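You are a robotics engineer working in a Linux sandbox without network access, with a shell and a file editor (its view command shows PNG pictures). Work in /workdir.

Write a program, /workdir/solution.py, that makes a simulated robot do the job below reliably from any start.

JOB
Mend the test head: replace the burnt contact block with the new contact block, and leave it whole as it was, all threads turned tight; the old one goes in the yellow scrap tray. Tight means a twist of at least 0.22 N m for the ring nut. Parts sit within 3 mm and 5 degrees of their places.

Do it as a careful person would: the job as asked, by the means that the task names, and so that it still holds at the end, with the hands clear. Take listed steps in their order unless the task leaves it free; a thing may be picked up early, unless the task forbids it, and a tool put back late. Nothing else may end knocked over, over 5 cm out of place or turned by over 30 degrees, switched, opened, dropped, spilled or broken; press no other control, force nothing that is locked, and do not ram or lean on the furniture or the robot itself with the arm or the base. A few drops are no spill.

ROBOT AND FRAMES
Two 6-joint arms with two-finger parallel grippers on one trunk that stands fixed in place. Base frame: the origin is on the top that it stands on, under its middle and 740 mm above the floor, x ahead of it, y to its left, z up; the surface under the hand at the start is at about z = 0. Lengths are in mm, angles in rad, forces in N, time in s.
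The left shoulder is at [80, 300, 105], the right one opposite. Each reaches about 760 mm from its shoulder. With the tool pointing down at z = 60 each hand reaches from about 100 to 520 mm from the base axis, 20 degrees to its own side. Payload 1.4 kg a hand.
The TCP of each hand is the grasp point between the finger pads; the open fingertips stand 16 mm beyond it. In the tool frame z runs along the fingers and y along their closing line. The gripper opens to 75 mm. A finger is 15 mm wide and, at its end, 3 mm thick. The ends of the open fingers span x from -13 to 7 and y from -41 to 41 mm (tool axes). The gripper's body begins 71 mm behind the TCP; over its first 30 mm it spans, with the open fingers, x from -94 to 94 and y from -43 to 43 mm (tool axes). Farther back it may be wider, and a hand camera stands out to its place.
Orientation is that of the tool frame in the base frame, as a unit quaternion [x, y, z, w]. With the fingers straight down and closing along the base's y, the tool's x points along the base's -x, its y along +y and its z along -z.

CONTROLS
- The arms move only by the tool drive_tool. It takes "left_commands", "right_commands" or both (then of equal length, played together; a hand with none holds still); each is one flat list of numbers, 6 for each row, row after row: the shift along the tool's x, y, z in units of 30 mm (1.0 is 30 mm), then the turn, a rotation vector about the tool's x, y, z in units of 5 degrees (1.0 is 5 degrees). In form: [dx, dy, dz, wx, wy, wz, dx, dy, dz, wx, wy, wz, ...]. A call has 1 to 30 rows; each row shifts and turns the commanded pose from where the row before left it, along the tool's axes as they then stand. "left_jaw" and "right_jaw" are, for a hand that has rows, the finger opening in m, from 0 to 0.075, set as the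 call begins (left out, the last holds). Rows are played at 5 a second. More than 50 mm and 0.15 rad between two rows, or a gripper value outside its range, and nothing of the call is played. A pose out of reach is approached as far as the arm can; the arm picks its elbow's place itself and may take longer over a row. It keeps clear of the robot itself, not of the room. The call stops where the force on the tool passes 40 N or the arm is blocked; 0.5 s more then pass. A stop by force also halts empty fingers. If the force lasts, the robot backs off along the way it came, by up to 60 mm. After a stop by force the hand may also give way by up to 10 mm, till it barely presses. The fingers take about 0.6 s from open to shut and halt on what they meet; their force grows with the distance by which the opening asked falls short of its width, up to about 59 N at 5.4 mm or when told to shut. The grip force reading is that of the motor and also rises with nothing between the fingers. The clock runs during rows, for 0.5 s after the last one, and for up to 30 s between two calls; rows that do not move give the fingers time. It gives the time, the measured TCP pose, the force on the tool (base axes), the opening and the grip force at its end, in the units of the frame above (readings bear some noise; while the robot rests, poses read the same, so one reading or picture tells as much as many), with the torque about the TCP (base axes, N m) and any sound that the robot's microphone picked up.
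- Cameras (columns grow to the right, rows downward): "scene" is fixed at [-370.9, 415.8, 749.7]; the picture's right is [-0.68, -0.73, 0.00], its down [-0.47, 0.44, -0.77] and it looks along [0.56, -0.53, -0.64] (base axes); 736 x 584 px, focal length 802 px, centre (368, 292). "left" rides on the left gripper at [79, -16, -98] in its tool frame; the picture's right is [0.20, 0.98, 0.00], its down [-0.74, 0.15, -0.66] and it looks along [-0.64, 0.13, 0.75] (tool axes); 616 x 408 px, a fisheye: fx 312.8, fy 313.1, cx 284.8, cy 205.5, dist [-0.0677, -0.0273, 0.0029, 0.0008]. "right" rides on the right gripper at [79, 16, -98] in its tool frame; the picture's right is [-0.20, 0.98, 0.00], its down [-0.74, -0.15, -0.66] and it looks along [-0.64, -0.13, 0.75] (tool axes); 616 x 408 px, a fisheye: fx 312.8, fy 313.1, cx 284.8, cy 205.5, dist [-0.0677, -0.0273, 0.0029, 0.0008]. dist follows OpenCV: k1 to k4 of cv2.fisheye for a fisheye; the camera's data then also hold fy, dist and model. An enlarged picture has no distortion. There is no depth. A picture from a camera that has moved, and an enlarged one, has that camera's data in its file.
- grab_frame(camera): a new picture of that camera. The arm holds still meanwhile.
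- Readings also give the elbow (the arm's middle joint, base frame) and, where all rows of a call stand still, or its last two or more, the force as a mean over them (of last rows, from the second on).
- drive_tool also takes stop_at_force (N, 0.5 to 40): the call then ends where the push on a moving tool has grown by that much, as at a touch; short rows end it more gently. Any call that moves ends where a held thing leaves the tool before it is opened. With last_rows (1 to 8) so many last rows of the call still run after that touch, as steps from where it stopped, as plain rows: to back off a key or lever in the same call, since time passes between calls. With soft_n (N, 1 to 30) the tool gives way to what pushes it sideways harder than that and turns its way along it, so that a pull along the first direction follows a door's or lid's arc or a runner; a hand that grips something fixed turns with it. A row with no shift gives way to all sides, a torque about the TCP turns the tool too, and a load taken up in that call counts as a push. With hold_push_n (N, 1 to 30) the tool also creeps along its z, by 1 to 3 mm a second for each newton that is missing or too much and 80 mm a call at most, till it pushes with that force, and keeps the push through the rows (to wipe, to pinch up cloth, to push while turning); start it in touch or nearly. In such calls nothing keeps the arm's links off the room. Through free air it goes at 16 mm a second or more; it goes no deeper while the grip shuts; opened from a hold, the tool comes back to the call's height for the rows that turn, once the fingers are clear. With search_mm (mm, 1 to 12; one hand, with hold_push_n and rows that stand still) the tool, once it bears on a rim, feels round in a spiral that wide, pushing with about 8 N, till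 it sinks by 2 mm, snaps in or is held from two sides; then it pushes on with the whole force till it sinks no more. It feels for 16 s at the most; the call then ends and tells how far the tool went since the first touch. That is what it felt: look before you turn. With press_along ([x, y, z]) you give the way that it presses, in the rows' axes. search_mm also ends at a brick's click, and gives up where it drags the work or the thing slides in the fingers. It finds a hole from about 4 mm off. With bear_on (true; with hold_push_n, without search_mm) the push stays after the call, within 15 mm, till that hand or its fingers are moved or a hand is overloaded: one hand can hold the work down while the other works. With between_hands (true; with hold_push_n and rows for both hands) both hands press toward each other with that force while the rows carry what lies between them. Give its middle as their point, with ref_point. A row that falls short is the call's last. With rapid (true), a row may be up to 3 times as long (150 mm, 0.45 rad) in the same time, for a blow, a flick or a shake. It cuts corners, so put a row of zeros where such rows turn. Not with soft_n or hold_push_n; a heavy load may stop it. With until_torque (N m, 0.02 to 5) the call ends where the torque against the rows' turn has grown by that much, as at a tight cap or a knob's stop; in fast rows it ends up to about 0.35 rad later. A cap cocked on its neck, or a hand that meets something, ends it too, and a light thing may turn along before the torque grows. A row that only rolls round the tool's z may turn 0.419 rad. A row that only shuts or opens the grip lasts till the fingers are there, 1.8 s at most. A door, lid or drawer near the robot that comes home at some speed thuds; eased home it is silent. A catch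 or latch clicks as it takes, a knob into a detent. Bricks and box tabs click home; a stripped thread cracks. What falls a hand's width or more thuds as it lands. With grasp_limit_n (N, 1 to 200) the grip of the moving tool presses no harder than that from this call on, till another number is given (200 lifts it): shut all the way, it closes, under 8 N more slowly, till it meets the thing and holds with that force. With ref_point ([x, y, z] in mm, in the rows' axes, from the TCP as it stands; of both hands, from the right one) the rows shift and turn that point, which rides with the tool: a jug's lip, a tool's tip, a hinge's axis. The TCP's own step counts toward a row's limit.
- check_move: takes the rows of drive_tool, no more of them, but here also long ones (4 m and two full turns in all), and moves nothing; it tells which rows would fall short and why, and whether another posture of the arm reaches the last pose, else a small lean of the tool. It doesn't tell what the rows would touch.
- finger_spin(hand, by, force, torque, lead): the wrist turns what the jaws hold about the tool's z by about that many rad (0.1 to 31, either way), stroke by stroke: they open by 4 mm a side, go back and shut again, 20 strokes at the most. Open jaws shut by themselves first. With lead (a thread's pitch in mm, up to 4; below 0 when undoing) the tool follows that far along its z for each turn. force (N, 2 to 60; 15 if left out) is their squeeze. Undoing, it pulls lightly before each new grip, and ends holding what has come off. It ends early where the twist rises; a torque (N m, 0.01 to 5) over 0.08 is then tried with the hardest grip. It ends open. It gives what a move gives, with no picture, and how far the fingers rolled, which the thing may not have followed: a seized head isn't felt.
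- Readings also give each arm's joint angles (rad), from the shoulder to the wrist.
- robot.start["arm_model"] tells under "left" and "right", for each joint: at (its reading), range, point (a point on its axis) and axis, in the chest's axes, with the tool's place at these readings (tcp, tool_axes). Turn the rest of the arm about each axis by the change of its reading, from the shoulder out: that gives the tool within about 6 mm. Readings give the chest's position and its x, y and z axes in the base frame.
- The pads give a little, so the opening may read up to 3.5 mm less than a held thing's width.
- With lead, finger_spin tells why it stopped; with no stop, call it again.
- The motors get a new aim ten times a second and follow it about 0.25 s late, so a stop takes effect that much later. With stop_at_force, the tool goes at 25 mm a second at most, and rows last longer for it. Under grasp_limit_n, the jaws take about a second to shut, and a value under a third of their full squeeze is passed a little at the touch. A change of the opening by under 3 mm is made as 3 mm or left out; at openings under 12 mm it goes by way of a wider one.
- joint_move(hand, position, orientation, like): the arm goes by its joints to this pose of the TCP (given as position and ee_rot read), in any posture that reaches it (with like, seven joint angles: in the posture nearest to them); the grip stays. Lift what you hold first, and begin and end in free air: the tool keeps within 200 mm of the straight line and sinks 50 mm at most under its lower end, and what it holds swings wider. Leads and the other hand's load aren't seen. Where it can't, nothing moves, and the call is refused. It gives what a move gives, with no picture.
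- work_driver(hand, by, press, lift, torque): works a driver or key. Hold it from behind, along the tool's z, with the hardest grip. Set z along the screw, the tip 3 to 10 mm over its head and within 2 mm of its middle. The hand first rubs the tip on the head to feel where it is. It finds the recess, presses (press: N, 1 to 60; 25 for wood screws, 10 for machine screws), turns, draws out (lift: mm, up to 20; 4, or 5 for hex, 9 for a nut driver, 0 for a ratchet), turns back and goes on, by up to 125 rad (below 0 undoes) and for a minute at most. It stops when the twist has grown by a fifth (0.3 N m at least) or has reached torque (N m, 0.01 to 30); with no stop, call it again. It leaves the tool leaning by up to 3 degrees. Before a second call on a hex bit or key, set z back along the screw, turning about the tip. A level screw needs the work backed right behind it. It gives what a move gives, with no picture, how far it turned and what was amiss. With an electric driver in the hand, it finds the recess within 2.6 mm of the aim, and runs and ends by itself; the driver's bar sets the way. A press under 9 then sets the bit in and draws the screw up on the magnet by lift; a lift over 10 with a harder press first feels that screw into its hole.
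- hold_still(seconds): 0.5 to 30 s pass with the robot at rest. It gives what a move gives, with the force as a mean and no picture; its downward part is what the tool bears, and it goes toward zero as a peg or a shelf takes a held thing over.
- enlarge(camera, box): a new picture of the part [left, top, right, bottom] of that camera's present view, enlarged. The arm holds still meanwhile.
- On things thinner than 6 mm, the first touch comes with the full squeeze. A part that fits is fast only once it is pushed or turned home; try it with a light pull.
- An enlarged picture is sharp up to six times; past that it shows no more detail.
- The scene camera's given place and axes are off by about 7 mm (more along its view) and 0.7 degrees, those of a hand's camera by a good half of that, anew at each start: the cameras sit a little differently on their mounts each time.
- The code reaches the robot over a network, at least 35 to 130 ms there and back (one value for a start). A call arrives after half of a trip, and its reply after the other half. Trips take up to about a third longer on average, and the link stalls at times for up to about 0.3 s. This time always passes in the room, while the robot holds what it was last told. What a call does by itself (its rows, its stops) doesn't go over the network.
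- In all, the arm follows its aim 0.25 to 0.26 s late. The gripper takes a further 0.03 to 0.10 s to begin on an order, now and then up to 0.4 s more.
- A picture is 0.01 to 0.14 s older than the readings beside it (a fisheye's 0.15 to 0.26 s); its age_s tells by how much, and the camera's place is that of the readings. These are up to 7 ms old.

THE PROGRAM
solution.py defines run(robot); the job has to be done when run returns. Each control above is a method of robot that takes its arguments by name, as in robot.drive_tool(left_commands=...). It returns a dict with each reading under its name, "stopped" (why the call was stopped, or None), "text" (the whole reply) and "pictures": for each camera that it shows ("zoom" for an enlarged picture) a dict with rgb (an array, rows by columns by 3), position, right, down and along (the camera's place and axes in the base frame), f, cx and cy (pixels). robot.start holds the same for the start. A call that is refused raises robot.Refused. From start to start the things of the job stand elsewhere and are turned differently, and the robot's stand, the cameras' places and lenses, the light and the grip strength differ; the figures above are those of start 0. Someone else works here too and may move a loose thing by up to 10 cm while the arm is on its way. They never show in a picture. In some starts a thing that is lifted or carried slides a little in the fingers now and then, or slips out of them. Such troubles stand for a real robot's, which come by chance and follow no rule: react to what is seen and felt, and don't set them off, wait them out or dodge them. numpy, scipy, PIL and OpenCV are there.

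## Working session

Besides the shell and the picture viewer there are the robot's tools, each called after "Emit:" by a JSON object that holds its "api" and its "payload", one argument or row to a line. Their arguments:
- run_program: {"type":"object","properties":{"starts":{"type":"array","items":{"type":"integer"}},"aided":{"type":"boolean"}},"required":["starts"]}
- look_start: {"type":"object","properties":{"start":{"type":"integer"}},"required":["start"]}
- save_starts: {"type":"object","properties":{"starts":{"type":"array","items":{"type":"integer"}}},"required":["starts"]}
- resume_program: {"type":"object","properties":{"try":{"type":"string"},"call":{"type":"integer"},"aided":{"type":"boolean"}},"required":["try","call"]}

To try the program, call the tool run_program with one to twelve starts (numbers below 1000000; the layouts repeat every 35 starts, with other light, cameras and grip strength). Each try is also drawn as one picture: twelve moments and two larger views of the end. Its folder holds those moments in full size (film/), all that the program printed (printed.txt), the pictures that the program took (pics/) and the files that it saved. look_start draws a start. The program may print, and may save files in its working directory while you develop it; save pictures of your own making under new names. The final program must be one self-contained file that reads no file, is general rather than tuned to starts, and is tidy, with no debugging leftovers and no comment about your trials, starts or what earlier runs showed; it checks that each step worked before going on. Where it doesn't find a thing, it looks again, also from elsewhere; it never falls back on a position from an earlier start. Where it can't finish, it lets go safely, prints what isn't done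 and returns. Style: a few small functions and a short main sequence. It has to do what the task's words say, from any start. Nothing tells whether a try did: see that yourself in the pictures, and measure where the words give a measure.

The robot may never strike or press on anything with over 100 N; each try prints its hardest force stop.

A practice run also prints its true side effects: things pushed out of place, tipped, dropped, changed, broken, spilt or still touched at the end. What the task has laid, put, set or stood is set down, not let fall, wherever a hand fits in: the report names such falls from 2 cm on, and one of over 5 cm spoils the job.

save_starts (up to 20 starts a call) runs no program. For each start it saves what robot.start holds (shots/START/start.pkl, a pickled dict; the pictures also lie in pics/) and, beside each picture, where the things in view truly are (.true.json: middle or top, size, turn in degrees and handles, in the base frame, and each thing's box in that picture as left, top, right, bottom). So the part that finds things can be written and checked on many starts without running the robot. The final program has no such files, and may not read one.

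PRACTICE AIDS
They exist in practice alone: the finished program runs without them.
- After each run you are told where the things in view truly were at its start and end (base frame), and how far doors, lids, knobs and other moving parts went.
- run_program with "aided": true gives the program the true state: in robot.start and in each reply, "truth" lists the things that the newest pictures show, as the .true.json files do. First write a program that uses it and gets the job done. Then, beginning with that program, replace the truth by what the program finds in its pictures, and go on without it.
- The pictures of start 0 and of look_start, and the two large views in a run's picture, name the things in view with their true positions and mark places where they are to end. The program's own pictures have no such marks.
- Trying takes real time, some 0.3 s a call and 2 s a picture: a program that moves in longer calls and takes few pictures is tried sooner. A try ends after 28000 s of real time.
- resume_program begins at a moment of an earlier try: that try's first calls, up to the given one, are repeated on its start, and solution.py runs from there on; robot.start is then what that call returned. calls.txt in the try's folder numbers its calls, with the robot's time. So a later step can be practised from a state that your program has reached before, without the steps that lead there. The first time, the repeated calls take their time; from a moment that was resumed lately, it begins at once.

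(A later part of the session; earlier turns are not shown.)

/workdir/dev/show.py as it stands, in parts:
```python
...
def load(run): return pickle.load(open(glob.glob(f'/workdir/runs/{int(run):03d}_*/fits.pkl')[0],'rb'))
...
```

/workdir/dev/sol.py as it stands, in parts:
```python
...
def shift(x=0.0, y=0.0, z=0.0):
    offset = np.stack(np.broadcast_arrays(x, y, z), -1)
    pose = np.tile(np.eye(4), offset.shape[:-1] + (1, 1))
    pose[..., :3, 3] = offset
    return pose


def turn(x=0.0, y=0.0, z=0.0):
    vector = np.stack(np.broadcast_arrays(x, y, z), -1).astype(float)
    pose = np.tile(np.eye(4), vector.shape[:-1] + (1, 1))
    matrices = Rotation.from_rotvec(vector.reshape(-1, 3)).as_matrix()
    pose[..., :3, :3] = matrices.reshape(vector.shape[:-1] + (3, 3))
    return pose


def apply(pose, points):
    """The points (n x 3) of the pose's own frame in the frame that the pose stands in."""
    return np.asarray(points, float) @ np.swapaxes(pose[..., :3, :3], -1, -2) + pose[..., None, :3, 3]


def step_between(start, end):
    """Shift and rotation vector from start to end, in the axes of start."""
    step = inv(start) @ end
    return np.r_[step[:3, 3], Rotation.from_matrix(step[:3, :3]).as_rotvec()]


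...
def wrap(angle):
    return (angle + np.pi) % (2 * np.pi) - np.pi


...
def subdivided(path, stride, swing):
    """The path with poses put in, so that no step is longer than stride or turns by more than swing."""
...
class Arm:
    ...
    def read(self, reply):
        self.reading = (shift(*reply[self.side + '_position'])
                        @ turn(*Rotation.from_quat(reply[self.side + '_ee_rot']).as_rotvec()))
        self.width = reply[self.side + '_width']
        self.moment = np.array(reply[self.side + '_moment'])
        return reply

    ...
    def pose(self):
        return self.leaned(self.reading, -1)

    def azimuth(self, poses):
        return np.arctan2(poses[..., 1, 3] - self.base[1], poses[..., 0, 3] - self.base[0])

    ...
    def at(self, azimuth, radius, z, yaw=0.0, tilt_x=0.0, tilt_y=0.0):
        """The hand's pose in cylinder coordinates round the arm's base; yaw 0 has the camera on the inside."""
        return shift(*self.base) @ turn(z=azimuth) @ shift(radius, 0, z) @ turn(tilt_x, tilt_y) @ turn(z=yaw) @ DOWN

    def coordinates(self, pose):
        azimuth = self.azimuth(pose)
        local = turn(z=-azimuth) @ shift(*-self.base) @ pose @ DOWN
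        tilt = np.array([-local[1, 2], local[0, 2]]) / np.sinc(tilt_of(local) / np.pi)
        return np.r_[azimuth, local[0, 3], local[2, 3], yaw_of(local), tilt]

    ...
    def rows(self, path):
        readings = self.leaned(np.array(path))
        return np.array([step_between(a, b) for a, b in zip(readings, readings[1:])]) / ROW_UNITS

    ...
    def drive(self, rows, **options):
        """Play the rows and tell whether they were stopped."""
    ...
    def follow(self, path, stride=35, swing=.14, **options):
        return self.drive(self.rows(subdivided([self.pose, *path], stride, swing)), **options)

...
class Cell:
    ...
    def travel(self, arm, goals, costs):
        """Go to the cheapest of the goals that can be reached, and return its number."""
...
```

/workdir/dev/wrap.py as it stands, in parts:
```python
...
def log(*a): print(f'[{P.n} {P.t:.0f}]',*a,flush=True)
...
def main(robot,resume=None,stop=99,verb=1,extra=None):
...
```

Emit:
{"api": "run_program", "payload": {
  "starts": [3]
}}

```text
start 3: the program ran to its end; ended at 653 s after 520 calls; force stops 0; side effects: none; picture: runs/016_start3/film.png
truly, at the start (base frame, mm): new contact block middle [186.0, -59.0, 10.0], turned 54.0 degrees; dust hood middle [175.0, 100.0, 66.0], turned -90.0 degrees; yellow scrap tray top [225.0, -195.0, 4.0], turned -68.0 degrees; nest plate middle [455.0, -340.0, 9.0], turned -95.0 degrees; antistatic pad middle [155.0, 320.0, 4.0], turned -90.0 degrees; yellow scrap tray middle [225.0, -195.0, 11.0], turned -68.0 degrees; leaflet middle [415.0, 82.0, 133.0], turned -93.0 degrees
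truly, at the end (base frame, mm): dust hood middle [174.0, 100.0, 66.0], turned -90.0 degrees; burnt contact block middle [230.0, -198.0, 14.0], turned -159.0 degrees; antistatic pad middle [155.0, 320.0, 4.0], turned -90.0 degrees; nest plate middle [455.0, -340.0, 9.0], turned -95.0 degrees; yellow scrap tray middle [225.0, -195.0, 11.0], turned -68.0 degrees; leaflet middle [415.0, 82.0, 133.0], turned -93.0 degrees
  62.8]
[447 547]   roll -163 False [181.5 104.1  68. ] y179.3 t1.2 [1.8, -2.4, 2.3] [0.68, 0.24, 0.07]
[453 554]   closed 56.4 [-3.2  2.5 32.9] y75.9 t1.0
[454 559]   roll -240 False [178.4 103.9  70.5] y179.8 t0.7 [0.6, -0.1, 0.7] [-0.14, 0.15, 0.03]
[459 566]   closed 57.0 [-0.   2.8 35.5] y-43.8 t0.7
[460 572]   roll -240 False [178.8 104.   70.5] y-179.6 t0.9 [0.1, 1.3, 1.3] [-0.32, 0.04, 0.05]
[466 579]   closed 57.1 [-1.5 -0.4 36.3] y-163.7 t0.6
[467 585]   roll -241 False [178.5 103.7  69.4] y-179.8 t0.5 [-0.4, -1.6, 3.1] [-0.02, 0.11, 0.08]
[473 593]   closed 56.4 [-3.   3.9 37.9] y76.7 t0.2
[474 600]    stop: stopped in row 22 (left hand): the torque grew by the amount asked; the commanded pose is now the measured one
[474 600]   roll -241 True [177.7 103.   68.9] y-164.4 t1.4 [1.0, 0.6, -0.3] [0.53, 0.14, -0.17]
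[478 605]   closed 57.1 [-0.5  0.  40.3] y-178.6 t1.3
[479 606]    stop: stopped in row 3 (left hand): the torque grew by the amount asked; the commanded pose is now the measured one
[479 606]   roll -120 True [179.9 107.   71.2] y-60.3 t0.3 [1.1, -0.2, -0.5] [-0.11, 0.25, -0.01]
[483 610]   head [180.6 106.5   2.3] y-2.4 t0.3 m0.85 #57 lean  
[483 610]  seat ok ring nut [ 0.1 -0.1 -0.4] y0.0 t0.1 m0.82 #57
[483 610] == 8 put on the dust hood (real 809s, checks 42)
[485 614]   travel left [296.6 397.4 102.2] y22.8 t0.9 miss [-0.9  0.8  4.9] cost 0.4 rank 0
[489 615]  grasp dust hood left [ 0.  0. 62.] y-45.0 t0.0 21
[492 620]   travel left [302.9 403.4  93.9] y105.1 t2.1 miss [-0.9  1.  -3.2] cost 0.0 rank 0
[494 621]   spot dust hood True [299.9 401.8  -0.5] y150.6 t0.4 m0.85 #59
[499 627]   closed 20.7 [-0.6  0.6 61.4] y-45.1 t0.4
[502 635]   travel left [183.5 107.9 142.1] y-46.9 t0.5 miss [ 2.2 -2.9  2.4] cost 0.9 rank 0
[504 636]   grip [ 0.3 -0.1 61.7] y-45.1 t0.6 m0.95 #60
[504 636]   head [180.9 106.9   1.4] y-2.5 t0.5 m0.79 #60 lean  held [ 3.9  1.5 79. ] y0.6 t0.7
[512 642]   grip [ 0.1 -0.2 61.8] y-45.1 t0.7 m0.95 #61
[512 642]   head [181.3 106.8   1.4] y-2.2 t0.4 m0.78 #61 lean  held [-0.4 -0.  72.8] y-0.3 t0.3
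[513 644]    stop: stopped in row 2 (left hand): the force on the tool changed by as much as was asked; the commanded pose now lies on the row's line, as far a
[513 644]   lower True [181.2 105.6  37.3] y-2.5 t1.2 [-1.2, -0.3, -0.3]
[517 648]   head [181.4 107.3   1.7] y-2.2 t0.4 m0.78 #62 lean  
[517 648]  seat ok dust hood [-1.1  0.2  1. ] y0.0 t1.7 m0.84 #62
The test head is mended.
[520 653] end real 856s cpu 14s
```

```bash
cd /workdir; grep -v "stop: stopped in row . (left hand): the force on the tool changed" runs/016_start3/printed.txt | cut -c1-170 | head -150
```

```text
[0 0] == 0 find the parts (real 0s, checks 0)
[0 0] leaflet [415.   67.5   0. ] y-2.3 t0.0
[6 6] left mount [-3.1 -0.9  3.5] m0.59 #3
[12 11] right mount [ 3.9 -1.9 -2.4] m0.49 #5
[15 13] leaflet [415.   67.5   0. ] y-2.3 t0.0
[17 18]   travel left [177.2  95.9 138.5] y-60.4 t0.3 miss [-2.2 -1.  -1.5] cost 0.8 rank 0
[19 19]   head [180.6 106.6   0.4] y-2.2 t0.0 m0.81 #8 lean [-0.3  1.5] 
[19 19] == 1 take off the dust hood (real 25s, checks 3)
[20 19]  grasp dust hood left [ 0.  0. 62.] y-45.0 t0.0 21
[23 22]   travel left [182.5 105.5 133. ] y-47.6 t0.3 miss [ 2.  -0.7  1.6] cost 0.0 rank 0
[25 23]   head [179.4 107.3   1.3] y-2.2 t0.7 m0.79 #9 lean  
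[29 29]   closed 20.7 [ 0.4 -0.1 62. ] y-44.6 t0.2
[32 36]   travel left [299.2 399.7 108.1] y104.9 t0.5 miss [-0.5 -0.6 -0.2] cost 3.2 rank 0
[34 38]   grip [-0.3 -0.1 61.5] y-44.6 t1.2 m0.96 #10
[37 42]   lower True [297.2 398.5  -0.3] y150.6 t0.7 [-0.1, -0.8, -1.0]
[39 44] == 2 take off the ring nut (real 51s, checks 6)
[40 44]  grasp ring nut left [ 0.  0. 30.] y-45.0 t0.0 58
[43 52]   travel left [180.1 108.2 105.3] y-46.8 t0.4 miss [-0.7 -0.5  0.8] cost 0.0 rank 0
[45 52]   head [177.9 106.5   2.2] y-2.5 t1.2 m0.83 #11 lean  
[50 58]   closed 57.3 [-0.2  0.1 29.3] y-45.3 t0.5
[52 58]   strokes [-174.2   66.4]
[53 60]   roll 112 False [176.8 103.7  67.9] y63.1 t2.5 [-2.8, -1.3, 0.7] [-0.32, -0.69, -0.03]
[60 69]   closed 56.8 [-2.3 -2.9 33.6] y74.5 t2.1
[61 73]   roll 241 False [177.8 106.4  73.3] y63.1 t1.6 [0.9, -2.5, -0.2] [0.12, -0.14, -0.05]
[67 82]   closed 57.0 [ 1.3 -5.5 32. ] y-165.9 t1.9
[68 85]   roll 241 False [177.8 106.2  73.2] y63.0 t1.6 [0.3, -1.2, 0.3] [0.1, 0.06, -0.05]
[75 94]   closed 57.5 [ 1.4 -0.8 30.8] y-46.2 t0.6
[76 98]   roll 241 False [177.3 105.8  73.1] y63.1 t1.9 [-0.9, -0.7, -0.6] [-0.11, -0.37, -0.03]
[83 107]   closed 56.8 [-2.6 -2.5 30.6] y73.5 t2.0
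[84 110]   roll 241 False [177.3 106.4  73.7] y62.9 t1.6 [-1.7, 0.1, 1.1] [-0.12, -0.24, -0.02]
[90 118]   closed 57.1 [ 0.8 -5.7 29.2] y-167.1 t2.2
[91 122]   roll 241 False [177.1 106.2  73.7] y63.7 t2.0 [0.3, -0.8, 1.6] [0.05, 0.01, -0.03]
[95 131]   travel left [225.  523.2  76.9] y-16.8 t2.3 miss [3.4 1.3 0.4] cost 3.8 rank 0
[97 132]   grip [-0.9 -0.5 31.6] y-167.1 t1.5 m0.69 #12
[99 135]   lower True [219.4 519.1   0.5] y149.9 t0.8 [-1.4, -1.1, -1.1]
[101 138] == 3 take off the guide plate (real 158s, checks 11)
[102 138]  grasp guide plate left [ 0.  0. 18.] y-45.0 t0.0 48
[105 144]   travel left [180.3 106.5 107.4] y-47.5 t0.9 miss [ 1.  -0.5 -3.8] cost 0.0 rank 0
[107 145]   head [178.3 106.9   2.6] y-2.4 t1.1 m0.82 #13 lean  
[113 152]   closed 46.9 [-0.1  0.7 16.3] y-45.1 t0.5
[116 157]   travel left [241.9 237.2  66.8] y-105.2 t0.5 miss [ 2.8 -2.2  3. ] cost 3.2 rank 0
[118 158]   grip [-1.3  1.6 17.6] y-47.1 t0.4 m0.94 #14
[120 161]   lower True [239.8 240.8  -2. ] y-59.5 t0.4 [0.3, -0.7, -0.1]
[122 164] == 4 scrap the burnt block (real 187s, checks 14)
[126 170]  grasp burnt contact block right [ 0.  0. 19.] y180.0 t0.0 34
[130 183]   travel right [180.4 105.9 102.8] y177.1 t1.1 miss [-0.9 -1.3  2.3] cost 0.0 rank 0
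[132 184]   head [160.1 113.    5.6] y0.7 t0.0 m0.56 #15 lean [ 0.3 -1.2] 
[134 185]   head [160.2 113.    6.1] y0.5 t0.3 m0.49 #16 lean  
[141 192]   closed 33.2 [ 0.4 -2.8 21.1] y179.7 t0.3
[145 205]   travel right [ 229.2 -187.7   86.2] y-29.7 t0.2 miss [ 0.6 -1.8  1.1] cost 0.3 rank 0
[147 206]   grip [-3.3 -0.3 24.4] y178.9 t4.1 m0.81 #17
[147 206]   spot scrap tray True [ 224.2 -186.9    2.6] y111.3 t3.1 m0.90 #17
[149 211]   travel right [ 223.1 -185.    77. ] y109.2 t1.5 miss [0.2 0.7 0.8] cost 0.3 rank 0
[151 212]   grip [-4.8 -0.1 23.5] y179.1 t4.6 m0.77 #18
[153 216]    stop: stopped in row 2 (right hand): the force on the tool changed by as much as was asked; the commanded pose now lies on the row's line, as far 
[153 216]   lower True [ 222.4 -188.5    3.6] y-68.4 t2.9 [-0.4, 0.2, 1.5]
[158 220]   spot burnt contact block True [ 221.4 -186.3    1.7] y-69.4 t3.8 m0.91 #19
[158 220] == 5 put on the new contact block (real 248s, checks 20)
[160 224]   travel right [186.  -68.5 104.9] y62.1 t0.8 miss [-2.4  1.   3.8] cost 0.4 rank 0
[164 225]  grasp new contact block right [ 0.  0. 19.] y0.0 t0.0 34
[167 230]   travel right [176.2 -43.3  56.9] y143.5 t3.8 miss [0.5 3.5 2.8] cost 0.0 rank 0
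[169 231]   spot new contact block True [172.1 -47.1   0. ] y144.3 t3.7 m1.00 #21
[173 237]   closed 33.2 [ 0.7 -0.7 18.4] y0.2 t0.1
[176 244]   travel right [164.3 113.4 109.7] y0.5 t1.1 miss [ 3.  -1.2  9.2] cost 2.0 rank 0
[178 245]   grip [ 2.7  0.6 19.2] y0.3 t1.2 m1.00 #22
[178 245]   head [162.1 113.2   5.7] y-0.0 t3.2 m0.79 #22 lean  held [-2.8  4.1 84.6] y0.2 t3.2
[186 251]   grip [ 2.6  0.7 19.2] y0.2 t1.4 m1.00 #23
[186 251]   head [164.2 112.5   6.7] y-0.3 t3.4 m0.78 #23 lean  held [-2.3 -0.  71.6] y0.2 t0.1
[194 257]   grip [ 2.3  0.5 19. ] y0.3 t1.4 m0.97 #24
[194 257]   head [164.7 112.4   6.7] y-0.3 t3.4 m0.78 #24 lean  held [-1.2 -0.8 67.3] y-0.1 t2.9
[202 263]   grip [ 2.8  0.3 19.2] y0.2 t1.6 m0.97 #25
[202 263]   head [164.7 112.7   6.7] y-0.2 t3.4 m0.79 #25 lean  held [ 0.5 -0.3 68.2] y-0.1 t2.9
[210 268]   grip [ 2.3  0.6 18.6] y0.2 t1.4 m0.99 #26
[210 268]   head [163.8 112.6   6.9] y-0.2 t3.4 m0.78 #26 lean  held [ 0.1 -0.7 66.1] y0.0 t2.9
[218 274]   grip [ 2.8  0.8 19.2] y0.4 t1.6 m1.00 #27
[218 274]   head [163.9 112.5   6.6] y-0.1 t3.4 m0.79 #27 lean  held [ 0.2 -0.1 69.1] y-0.0 t3.0
[225 280]    stop: stopped in row 1 (right hand): the force on the tool changed by as much as was asked; the commanded pose now lies on the row's line, as far 
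[225 280]   lower True [165.2 106.7  73.5] y-0.3 t3.4 [-1.5, -1.7, -0.5]
[226 298]    odd drive_tool {'the right tool went since the first touch': [0.0, 0.1, 0.6]}
[229 300]   grip [ 2.1  0.4 18.6] y0.2 t1.4 m1.00 #28
[229 300]   head [166.7 111.7   5.8] y-0.3 t3.1 m0.78 #28 lean  held [-2.1 -0.2 65.4] y0.6 t5.4
[237 306]   grip [ 2.8  0.6 18.9] y0.1 t1.6 m0.99 #29
[237 306]   head [165.5 111.9   6.6] y-0.3 t3.3 m0.78 #29 lean  held [ 2.9 -2.7 68.1] y0.2 t3.5
[245 312]   grip [ 2.   0.7 18.7] y0.1 t1.2 m0.97 #30
[245 312]   head [164.9 112.3   7.1] y-0.3 t3.4 m0.78 #30 lean  held [ 0.1  0.2 65.4] y-0.3 t3.1
[253 318]   grip [ 3.   0.5 18.6] y0.1 t1.7 m1.00 #31
[253 318]   head [163.4 113.1   7. ] y-0.0 t3.4 m0.78 #31 lean  held [ 1.8 -0.  69.5] y-0.4 t3.0
[261 324]   grip [ 2.8  0.6 18.9] y-0.0 t1.5 m1.00 #32
[261 324]   head [164.7 112.5   7. ] y-0.3 t3.4 m0.78 #32 lean  held [-1.   0.8 66.3] y0.4 t0.3
[269 329]   grip [ 2.9  0.6 18.8] y0.3 t1.3 m1.00 #33
[269 329]   head [164.8 112.4   7.4] y-0.3 t3.5 m0.78 #33 lean  held [ 0.1  1.1 69.8] y-0.4 t0.1
[276 336]    stop: stopped in row 2 (right hand): the force on the tool changed by as much as was asked; the commanded pose now lies on the row's line, as far 
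[276 336]   lower True [166.8 109.5  51.1] y-0.4 t3.8 [0.6, 0.1, 0.1]
[280 340]   head [164.7 112.5   6.9] y-0.2 t3.4 m0.78 #34 lean  
[280 340]  seat ok new contact block [ 0.6 -0.4 -0.5] y-0.7 t0.8 m0.65 #34
[280 340] == 6 put on the guide plate (real 402s, checks 25)
[285 350]   travel left [241.9 241.5  98.5] y41.7 t0.2 miss [2.  0.8 1. ] cost 1.7 rank 0
[289 352]  grasp guide plate left [ 0.  0. 18.] y-30.0 t0.0 48
[292 358]   travel left [234.1 240.5  53.4] y-89.0 t0.6 miss [-1.2  0.7  1.1] cost 0.0 rank 0
[294 359]   spot guide plate True [239.4 241.6  -0.7] y-59.7 t1.2 m0.86 #36
[300 367]   closed 46.2 [ 0.3 -0.6 17.8] y-30.0 t0.2
[303 372]   travel left [168.1 108.4 103.7] y-30.3 t2.3 miss [ 0.7 -0.8  3.1] cost 0.7 rank 0
[305 374]   grip [ 0.1  0.3 18.7] y-30.5 t0.2 m0.99 #37
[305 374]   head [179.4 106.2   2.1] y-2.5 t0.0 m0.80 #37 lean [-1.2  2.1] held [-11.4   2.   83. ] y2.8 t1.9
[307 375]   grip [ 0.1  0.  18.2] y-30.7 t0.0 m0.95 #38
[307 375]   head [179.5 106.4   2.2] y-2.5 t0.1 m0.78 #38 lean  held [-11.6   2.   83.4] y2.9 t2.2
[315 381]   grip [ 0.3 -0.  18.2] y-30.9 t0.2 m0.93 #39
[315 381]   head [179.9 106.3   1.6] y-2.2 t0.2 m0.79 #39 lean  held [-0.6 -0.1 67.3] y-0.1 t0.4
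[323 386]   grip [ 0.5  0.1 18.1] y-30.8 t0.2 m0.92 #40
[323 386]   head [179.3 106.    1.4] y-2.4 t0.1 m0.79 #40 lean  held [ 0.8  0.  69.1] y0.1 t0.3
[331 392]   grip [ 0.3  0.  18. ] y-30.9 t0.3 m0.93 #41
[331 392]   head [179.8 106.4   1.6] y-2.3 t0.0 m0.78 #41 lean  held [-1.8  1.4 67.8] y0.1 t0.5
[339 398]   grip [ 0.2  0.1 18.1] y-30.9 t0.4 m0.92 #42
[339 398]   head [180.2 106.5   1.4] y-2.2 t0.1 m0.79 #42 lean  held [-0.2 -0.7 68. ] y-0.1 t0.2
[347 404]   grip [ 0.   0.2 18.2] y-30.9 t0.3 m0.92 #43
[347 404]   head [179.9 106.    1.4] y-2.2 t0.1 m0.79 #43 lean  held [ 0.8 -0.2 68. ] y-0.0 t0.3
[354 410]   lower True [180.8 105.5  67.3] y-2.0 t0.4 [-1.6, -0.5, 0.0]
[355 427]    odd drive_tool {'the left tool went since the first touch': [0.4, 0.2, 0.0]}
[358 429]   grip [-0.   0.  18.2] y-30.9 t0.5 m0.93 #44
[358 429]   head [180.6 105.6   1.3] y-2.3 t0.3 m0.77 #44 lean  held [ 1.7 -2.  65.7] y-0.2 t1.7
[366 434]   grip [ 0.   0.1 18.3] y-30.9 t0.4 m0.93 #45
[366 434]   head [179.4 106.    1.5] y-2.3 t0.1 m0.79 #45 lean  held [-0.   0.3 67.7] y0.1 t0.1
[367 436]   lower True [181.2 104.5  67. ] y-2.2 t0.8 [0.4, 0.3, -0.9]
[368 453]    odd drive_tool {'the left tool went since the first touch': [0.4, 0.1, 0.1]}
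[371 455]   grip [ 0.3 -0.2 18.1] y-31.0 t0.7 m0.92 #46
[371 455]   head [180.9 106.2   1.1] y-2.2 t0.2 m0.78 #46 lean  held [ 1.9 -2.3 65.8] y0.2 t1.6
[379 461]   grip [ 0.3  0.5 18.3] y-30.9 t0.5 m0.93 #47
[379 461]   head [179.3 105.9   1.3] y-2.4 t0.0 m0.79 #47 lean  held [ 1.1  0.2 68.4] y-0.0 t0.6
[387 466]   grip [ 0.2 -0.1 18.1] y-30.9 t0.7 m0.92 #48
[387 466]   head [179.6 106.4   1.6] y-2.3 t0.1 m0.79 #48 lean  held [-0.4 -0.1 67.3] y-0.1 t0.4
[388 468]   lower True [178.6 107.1  67.5] y-2.5 t0.3 [-0.8, 0.0, -0.5]
[389 486]    odd drive_tool {'the left tool went since the first touch': [0.6, 0.1, 0.0]}
[393 489]   head [180.1 106.8   1.9] y-2.3 t0.2 m0.79 #49 lean  
[393 489]  seat ok guide plate [ 0.4 -0.3 -0.1] y0.1 t0.1 m0.80 #49
[393 489] == 7 put on the ring nut (real 654s, checks 31)
[395 495]   travel left [220.  516.1  99.9] y53.6 t0.6 miss [-2.1  2.3  3. ] cost 0.4 rank 0
[399 496]  grasp ring nut left [ 0.  0. 30.] y-15.0 t0.0 58
[402 501]   travel left [220.2 519.7  66. ] y134.6 t1.2 miss [-1.3  3.4 -0.4] cost 0.0 rank 0
[404 502]   spot ring nut True [222.  587.9   2. ] y149.9 t1.8 m0.79 #51
[404 502] TROUBLE the ring nut lies otherwise than it seemed
Trying again: the ring nut lies otherwise than it seemed.
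[407 507]   travel left [218.6 588.7  99.5] y61.6 t0.8 miss [-0.9 -3.4  2.5] cost 0.6 rank 0
[411 508]  grasp ring nut left [ 0.  0. 30.] y-165.0 t0.0 58
[414 512]   travel left [222.4 587.6  64.5] y-15.0 t1.5 miss [ 2.2 -0.2 -3.3] cost 0.0 rank 0
[416 514]   spot ring nut True [220.6 590.4   1.9] y149.9 t2.2 m0.76 #53
[422 520]   closed 56.8 [ 0.6  1.  27.9] y-164.9 t0.7
[425 527]   travel left [179.3 108.8 104.5] y-17.5 t0.9 miss [-0.3 -2.3 -1.4] cost 0.5 rank 0
[427 528]   grip [ 1.1  0.4 28.1] y-164.9 t0.5 m0.65 #54
[427 528]   head [178.6 106.7   1.4] y-2.4 t0.1 m0.78 #54 lean  held [ 1.8  2.2 75.1] y149.8 t0.9
[435 534]   grip [ 1.2  0.5 28. ] y-164.9 t0.6 m0.71 #55
```

View /workdir/runs/016_start3/film.png

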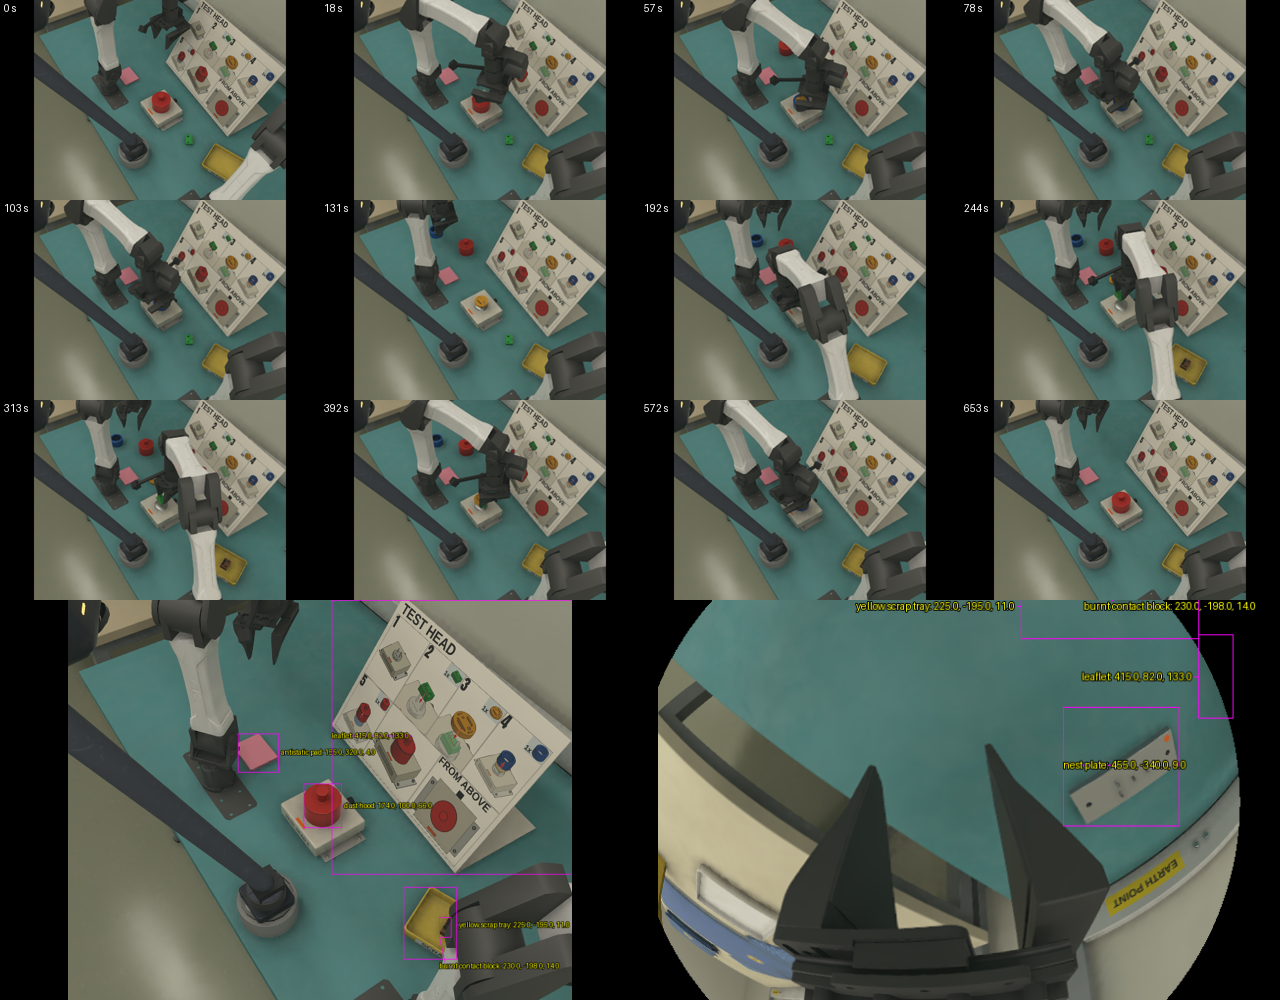

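```bash
cd /workdir/dev; sed -n 151,175p ../runs/016_start3/printed.txt | cut -c1-150; python3 show.py 16 4 400 8 15 16 22 25 34 41 55; cat > t2.py <<'E'
from show import *
np.set_printoptions(precision=2,suppress=True,linewidth=170)
PICS,FITS=load(16)
for f in FITS:
    if 23<=f['id']<=33 or 39<=f['id']<=48:
        if len(f['edges'])!=3:
            C=PICS[f['id']]['pose'];c=f['edges'][0][0].mean(0)
            print(f['id'],'cam in tool',(inv(f['start'])@C)[:3,3],'part in cam',apply(inv(C)@f['pose'],[c])[0],PICS[f['id']]['pic'].get('age_s'))
E
python3 t2.py
```

```text
[416 514]   spot ring nut True [220.6 590.4   1.9] y149.9 t2.2 m0.76 #53
[422 520]   closed 56.8 [ 0.6  1.  27.9] y-164.9 t0.7
[425 527]   travel left [179.3 108.8 104.5] y-17.5 t0.9 miss [-0.3 -2.3 -1.4] cost 0.5 rank 0
[427 528]   grip [ 1.1  0.4 28.1] y-164.9 t0.5 m0.65 #54
[427 528]   head [178.6 106.7   1.4] y-2.4 t0.1 m0.78 #54 lean  held [ 1.8  2.2 75.1] y149.8 t0.9
[435 534]   grip [ 1.2  0.5 28. ] y-164.9 t0.6 m0.71 #55
[435 534]   head [178.9 106.6   1.5] y-2.3 t0.1 m0.77 #55 lean  held [-0.2 -0.5 70.3] y149.9 t0.0
[443 540]   grip [ 1.1  0.4 27.9] y-164.9 t0.6 m0.71 #56
[443 540]   head [178.4 106.5   1.6] y-2.4 t0.2 m0.77 #56 lean  held [ 0.2  0.2 69.9] y150.2 t0.1
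[444 542]    stop: stopped in row 2 (left hand): the force on the tool changed by as much as was asked; the commanded pose now lies on the row's line,
[444 542]   lower True [179.  106.   44.2] y148.0 t1.1 [-0.3, -0.1, 0.0]
[446 542]   strokes [-177.8   62.8]
[447 547]   roll -163 False [181.5 104.1  68. ] y179.3 t1.2 [1.8, -2.4, 2.3] [0.68, 0.24, 0.07]
[453 554]   closed 56.4 [-3.2  2.5 32.9] y75.9 t1.0
[454 559]   roll -240 False [178.4 103.9  70.5] y179.8 t0.7 [0.6, -0.1, 0.7] [-0.14, 0.15, 0.03]
[459 566]   closed 57.0 [-0.   2.8 35.5] y-43.8 t0.7
[460 572]   roll -240 False [178.8 104.   70.5] y-179.6 t0.9 [0.1, 1.3, 1.3] [-0.32, 0.04, 0.05]
[466 579]   closed 57.1 [-1.5 -0.4 36.3] y-163.7 t0.6
[467 585]   roll -241 False [178.5 103.7  69.4] y-179.8 t0.5 [-0.4, -1.6, 3.1] [-0.02, 0.11, 0.08]
[473 593]   closed 56.4 [-3.   3.9 37.9] y76.7 t0.2
[474 600]    stop: stopped in row 22 (left hand): the torque grew by the amount asked; the commanded pose is now the measured one
[474 600]   roll -241 True [177.7 103.   68.9] y-164.4 t1.4 [1.0, 0.6, -0.3] [0.53, 0.14, -0.17]
[478 605]   closed 57.1 [-0.5  0.  40.3] y-178.6 t1.3
[479 606]    stop: stopped in row 3 (left hand): the torque grew by the amount asked; the commanded pose is now the measured one
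[479 606]   roll -120 True [179.9 107.   71.2] y-60.3 t0.3 [1.1, -0.2, -0.5] [-0.11, 0.25, -0.01]
23 cam in tool [ 74.86  17.43 -95.48] part in cam [ -3.18 -15.56 130.98] 0.203
24 cam in tool [ 75.02  17.62 -95.41] part in cam [ -3.18 -15.46 130.63] 0.201
25 cam in tool [ 75.12  17.89 -95.56] part in cam [ -3.21 -15.59 131.12] 0.18
26 cam in tool [ 74.91  17.59 -95.78] part in cam [ -3.18 -15.46 130.61] 0.179
27 cam in tool [ 75.11  17.6  -95.28] part in cam [ -3.19 -15.57 130.97] 0.175
28 cam in tool [ 74.66  17.93 -95.83] part in cam [ -3.21 -15.44 130.56] 0.195
29 cam in tool [ 74.91  17.52 -95.59] part in cam [ -3.19 -15.52 130.85] 0.191
30 cam in tool [ 74.84  17.54 -95.5 ] part in cam [ -3.19 -15.44 130.56] 0.177
31 cam in tool [ 75.04  17.76 -95.91] part in cam [ -3.2  -15.53 130.85] 0.206
32 cam in tool [ 75.    17.55 -95.75] part in cam [ -3.21 -15.56 130.97] 0.182
33 cam in tool [ 75.    17.59 -95.83] part in cam [ -3.2  -15.55 130.9 ] 0.201
39 cam in tool [  81.88  -15.71 -101.2 ] part in cam [ -1.35 -12.87 141.17] 0.219
40 cam in tool [  81.86  -15.76 -101.36] part in cam [ -1.37 -12.89 141.17] 0.225
41 cam in tool [  81.77  -15.71 -101.5 ] part in cam [ -1.35 -12.87 141.17] 0.21
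42 cam in tool [  81.54  -15.88 -101.34] part in cam [ -1.36 -12.87 141.07] 0.206
43 cam in tool [  81.44  -15.78 -101.24] part in cam [ -1.36 -12.88 141.16] 0.211
44 cam in tool [  81.56  -15.48 -101.2 ] part in cam [ -1.35 -12.87 141.08] 0.221
45 cam in tool [  81.53  -15.62 -101.22] part in cam [ -1.36 -12.87 141.17] 0.229
46 cam in tool [  81.71  -15.64 -101.33] part in cam [ -1.34 -12.86 141.02] 0.206
47 cam in tool [  81.65  -16.09 -101.14] part in cam [ -1.36 -12.88 141.16] 0.215
48 cam in tool [  81.77  -15.59 -101.33] part in cam [ -1.36 -12.87 141.09] 0.227
```

View /workdir/dev/m.png

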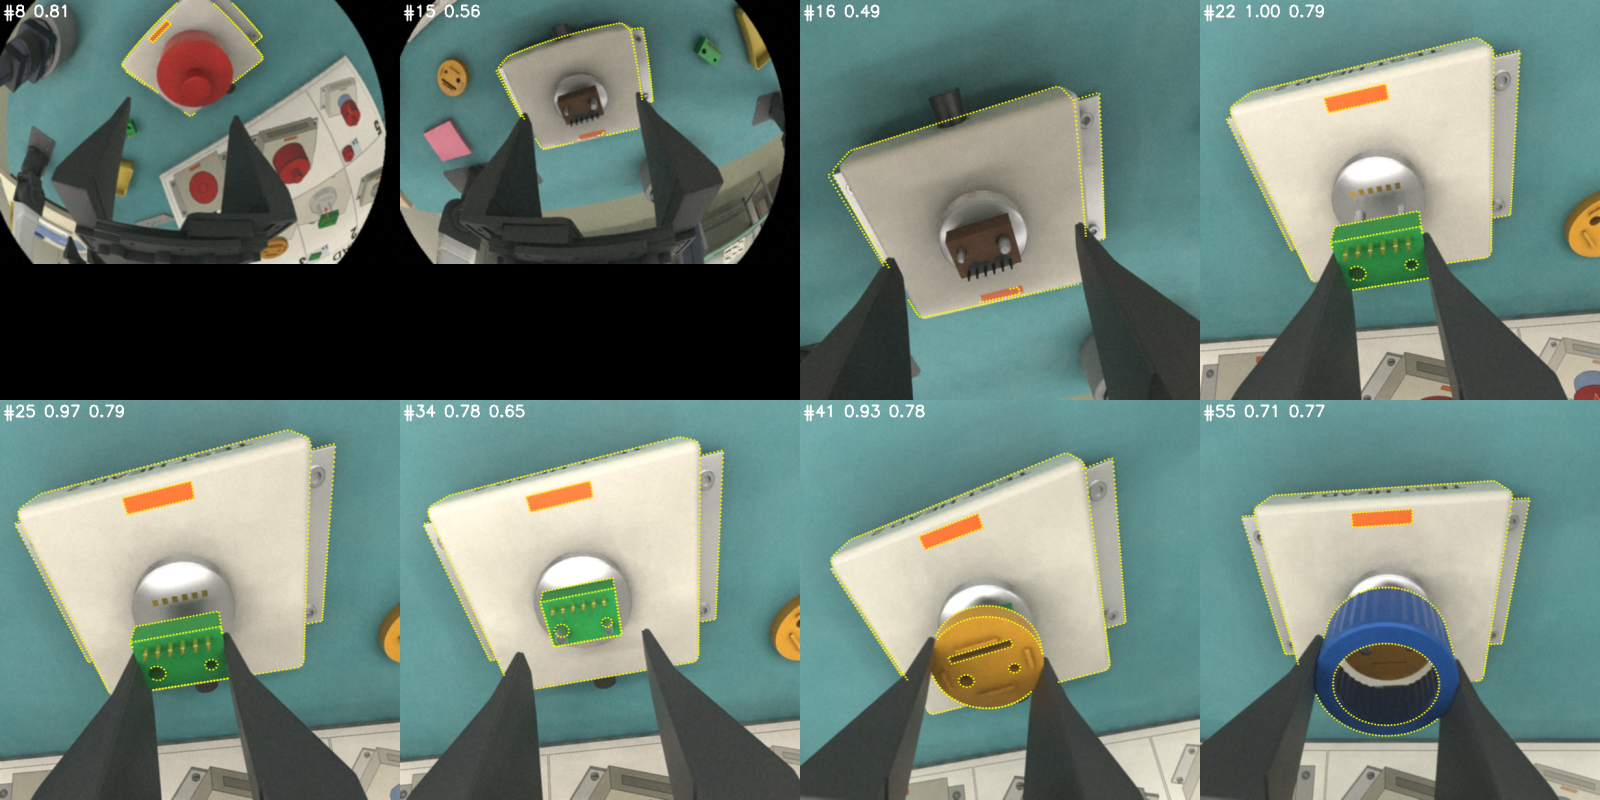

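```bash
cd /workdir/dev; cat > x1.py <<'E'
from sol import *
import wrap,sol
def extra(cell):
    np.set_printoptions(precision=2)
    arm=cell.arms[0]
    def miss(G):
        e=step_between(G,arm.pose);d=(turn(z=-arm.azimuth(G))@shift(*(arm.pose[:3,3]-G[:3,3])))[:3,3];return f'rad/tan/z {d} ang {np.degrees(e[3:])}'
    for az,r,yaw in ((-1.0,235,.5),(-.4,160,-.6),(-1.25,410,-1.2)):
        G=arm.at(az,r,100,yaw);cell.travel(arm,G[None],np.zeros(1));wrap.log('place',az,r,yaw)
        for off in ((-.025,-7,12,.06,.03,0),(-.025,-7,12,.06,-.03,0),(-.015,-4,10,.03,0,0)):
            P0=arm.at(*(arm.coordinates(G)+off))
            for i in range(3):
                arm.drive(arm.rows([arm.pose,P0,P0]+subdivided([P0,G],4,1)[1:]));print(' cyc',miss(G))
            for dz in (2,5):
                arm.follow([shift(z=-dz)@arm.pose],stride=2);print(' dn ',miss(G))
            print()
E
cat > ../solution.py <<'E'
import sys; sys.path.insert(0,'/workdir/dev')
import wrap,x1
def run(robot): wrap.main(robot,resume=(16,1),stop=1,extra=x1.extra)
E
python3 - <<'E'
s=open('/workdir/dev/x1.py').read()
s=s.replace("for az,r,yaw in ((-1.0,235,.5),(-.4,160,-.6),(-1.25,410,-1.2)):","for az,r,yaw in ((.5,235,.5),(.9,170,-.6),(-1.5,400,-1.2)):").replace("arm.at(az,r,100,yaw)","arm.at(az,r,85,yaw)").replace("(-1.5,400,-1.2)","(.8,380,-1.2)")
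open('/workdir/dev/x1.py','w').write(s)
E
```

```text
(no output)
```

Emit:
{"api": "resume_program", "payload": {
  "try": "runs/016_start3",
  "call": 19
}}

```text
start 3: the program ran to its end; ended at 101 s after 54 calls; force stops 0; side effects: none; picture: runs/017_start3/film.png
truly, at the start (base frame, mm): new contact block middle [186.0, -59.0, 10.0], turned 54.0 degrees; dust hood middle [175.0, 100.0, 66.0], turned -90.0 degrees; yellow scrap tray top [225.0, -195.0, 4.0], turned -68.0 degrees; nest plate middle [455.0, -340.0, 9.0], turned -95.0 degrees; antistatic pad middle [155.0, 320.0, 4.0], turned -90.0 degrees; yellow scrap tray middle [225.0, -195.0, 11.0], turned -68.0 degrees; leaflet middle [415.0, 82.0, 133.0], turned -93.0 degrees
truly, at the end (base frame, mm): new contact block middle [186.0, -59.0, 10.0], turned 54.0 degrees; dust hood middle [175.0, 100.0, 66.0], turned -90.0 degrees; yellow scrap tray top [225.0, -195.0, 4.0], turned -68.0 degrees; antistatic pad middle [155.0, 320.0, 4.0], turned -90.0 degrees; nest plate middle [455.0, -340.0, 9.0], turned -95.0 degrees; yellow scrap tray middle [225.0, -195.0, 11.0], turned -68.0 degrees; leaflet middle [415.0, 82.0, 133.0], turned -93.0 degrees
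4  0.3 ] ang [-0.02 -0.02 -0.19]
 dn  rad/tan/z [ 1.35  0.67 -2.1 ] ang [-0.03 -0.02  0.07]
 dn  rad/tan/z [ 1.31  0.8  -6.4 ] ang [ 0.13 -0.06  0.17]

 cyc rad/tan/z [-0.39 -0.66 -0.9 ] ang [-0.07  0.09  0.17]
 cyc rad/tan/z [-0.59  0.02 -0.4 ] ang [-0.02 -0.02  0.07]
 cyc rad/tan/z [0.59 0.52 0.6 ] ang [-0.17 -0.23 -0.35]
 dn  rad/tan/z [ 0.85  0.37 -1.1 ] ang [-0.21 -0.38 -0.19]
 dn  rad/tan/z [ 0.76  0.2  -5.3 ] ang [-0.11 -0.33 -0.19]

[38 50]   travel left [165.9 436.1  81.9] y16.9 t0.9 miss [ 1.11 -2.72 -3.11] cost 0.0 rank 0
[38 50] place 0.9 170 -0.6
 cyc rad/tan/z [-2.8   0.04  1.9 ] ang [ 0.09 -0.22 -0.19]
 cyc rad/tan/z [0.4  0.03 0.1 ] ang [-0.04 -0.12  0.17]
 cyc rad/tan/z [-0.11  0.52 -0.5 ] ang [-0.04 -0.12 -0.06]
 dn  rad/tan/z [ 0.08  0.28 -2.2 ] ang [-0.04 -0.12 -0.06]
 dn  rad/tan/z [ 0.58  0.94 -7.  ] ang [-0.14 -0.25  0.05]

 cyc rad/tan/z [-0.84 -2.1   0.  ] ang [ 1.01 -0.1  -0.18]
 cyc rad/tan/z [-0.28  0.25 -0.2 ] ang [-0.17 -0.03 -0.19]
 cyc rad/tan/z [ 0.32 -0.67 -0.5 ] ang [-0.3   0.06 -0.06]
 dn  rad/tan/z [ 0.49 -0.41 -2.4 ] ang [-0.39 -0.07 -0.06]
 dn  rad/tan/z [-0.16 -0.55 -7.1 ] ang [-0.39 -0.07 -0.06]

 cyc rad/tan/z [0.73 0.42 0.1 ] ang [-0.1   0.22  0.28]
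 cyc rad/tan/z [-0.28  0.89  0.6 ] ang [-0.08  0.11 -0.17]
 cyc rad/tan/z [-0.02  0.08 -1.  ] ang [-0.04 -0.12 -0.06]
 dn  rad/tan/z [-0.02  0.08 -3.  ] ang [-0.15 -0.14 -0.06]
 dn  rad/tan/z [ 0.08  0.28 -7.5 ] ang [-0.16 -0.14 -0.06]

[55 74]   travel left [323.6 570.   83.4] y-22.8 t0.3 miss [-0.05  2.83 -1.62] cost 0.0 rank 0
[55 74] place 0.8 380 -1.2
 cyc rad/tan/z [ 1.64 -1.54  1.8 ] ang [-0.47  0.08  0.4 ]
 cyc rad/tan/z [-0.1   0.25  0.5 ] ang [-0.09  0.23 -0.08]
 cyc rad/tan/z [ 1.45 -0.34  0.5 ] ang [-0.09 -0.35  0.04]
 dn  rad/tan/z [ 1.24 -0.26 -1.7 ] ang [-0.11 -0.47 -0.07]
 dn  rad/tan/z [ 0.74 -0.19 -6.3 ] ang [ 0.02 -0.37  0.04]

 cyc rad/tan/z [-0.04 -0.81 -1.1 ] ang [ 0.27 -0.31 -0.07]
 cyc rad/tan/z [ 0.1  -0.39  0.1 ] ang [ 0.2  -0.06  0.04]
 cyc rad/tan/z [-0.6 -0.1 -2.8] ang [ 0.09 -0.04 -0.07]
 dn  rad/tan/z [-0.45  0.04 -4.2 ] ang [ 0.07 -0.15 -0.07]
 dn  rad/tan/z [-0.1   0.11 -8.  ] ang [-0.07 -0.24 -0.07]

 cyc rad/tan/z [-0.45  0.04 -0.6 ] ang [-0.07  0.35  0.15]
 cyc rad/tan/z [ 0.53 -0.25  0.9 ] ang [-0.36  0.05 -0.19]
 cyc rad/tan/z [-1.15  1.19  0.4 ] ang [0.16 0.31 0.15]
 dn  rad/tan/z [-0.93  1.11 -2.2 ] ang [0.16 0.31 0.15]
 dn  rad/tan/z [-0.86  1.04 -6.4 ] ang [0.04 0.33 0.15]

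The test head is mended.
[73 101] end real 72s cpu 1s
```

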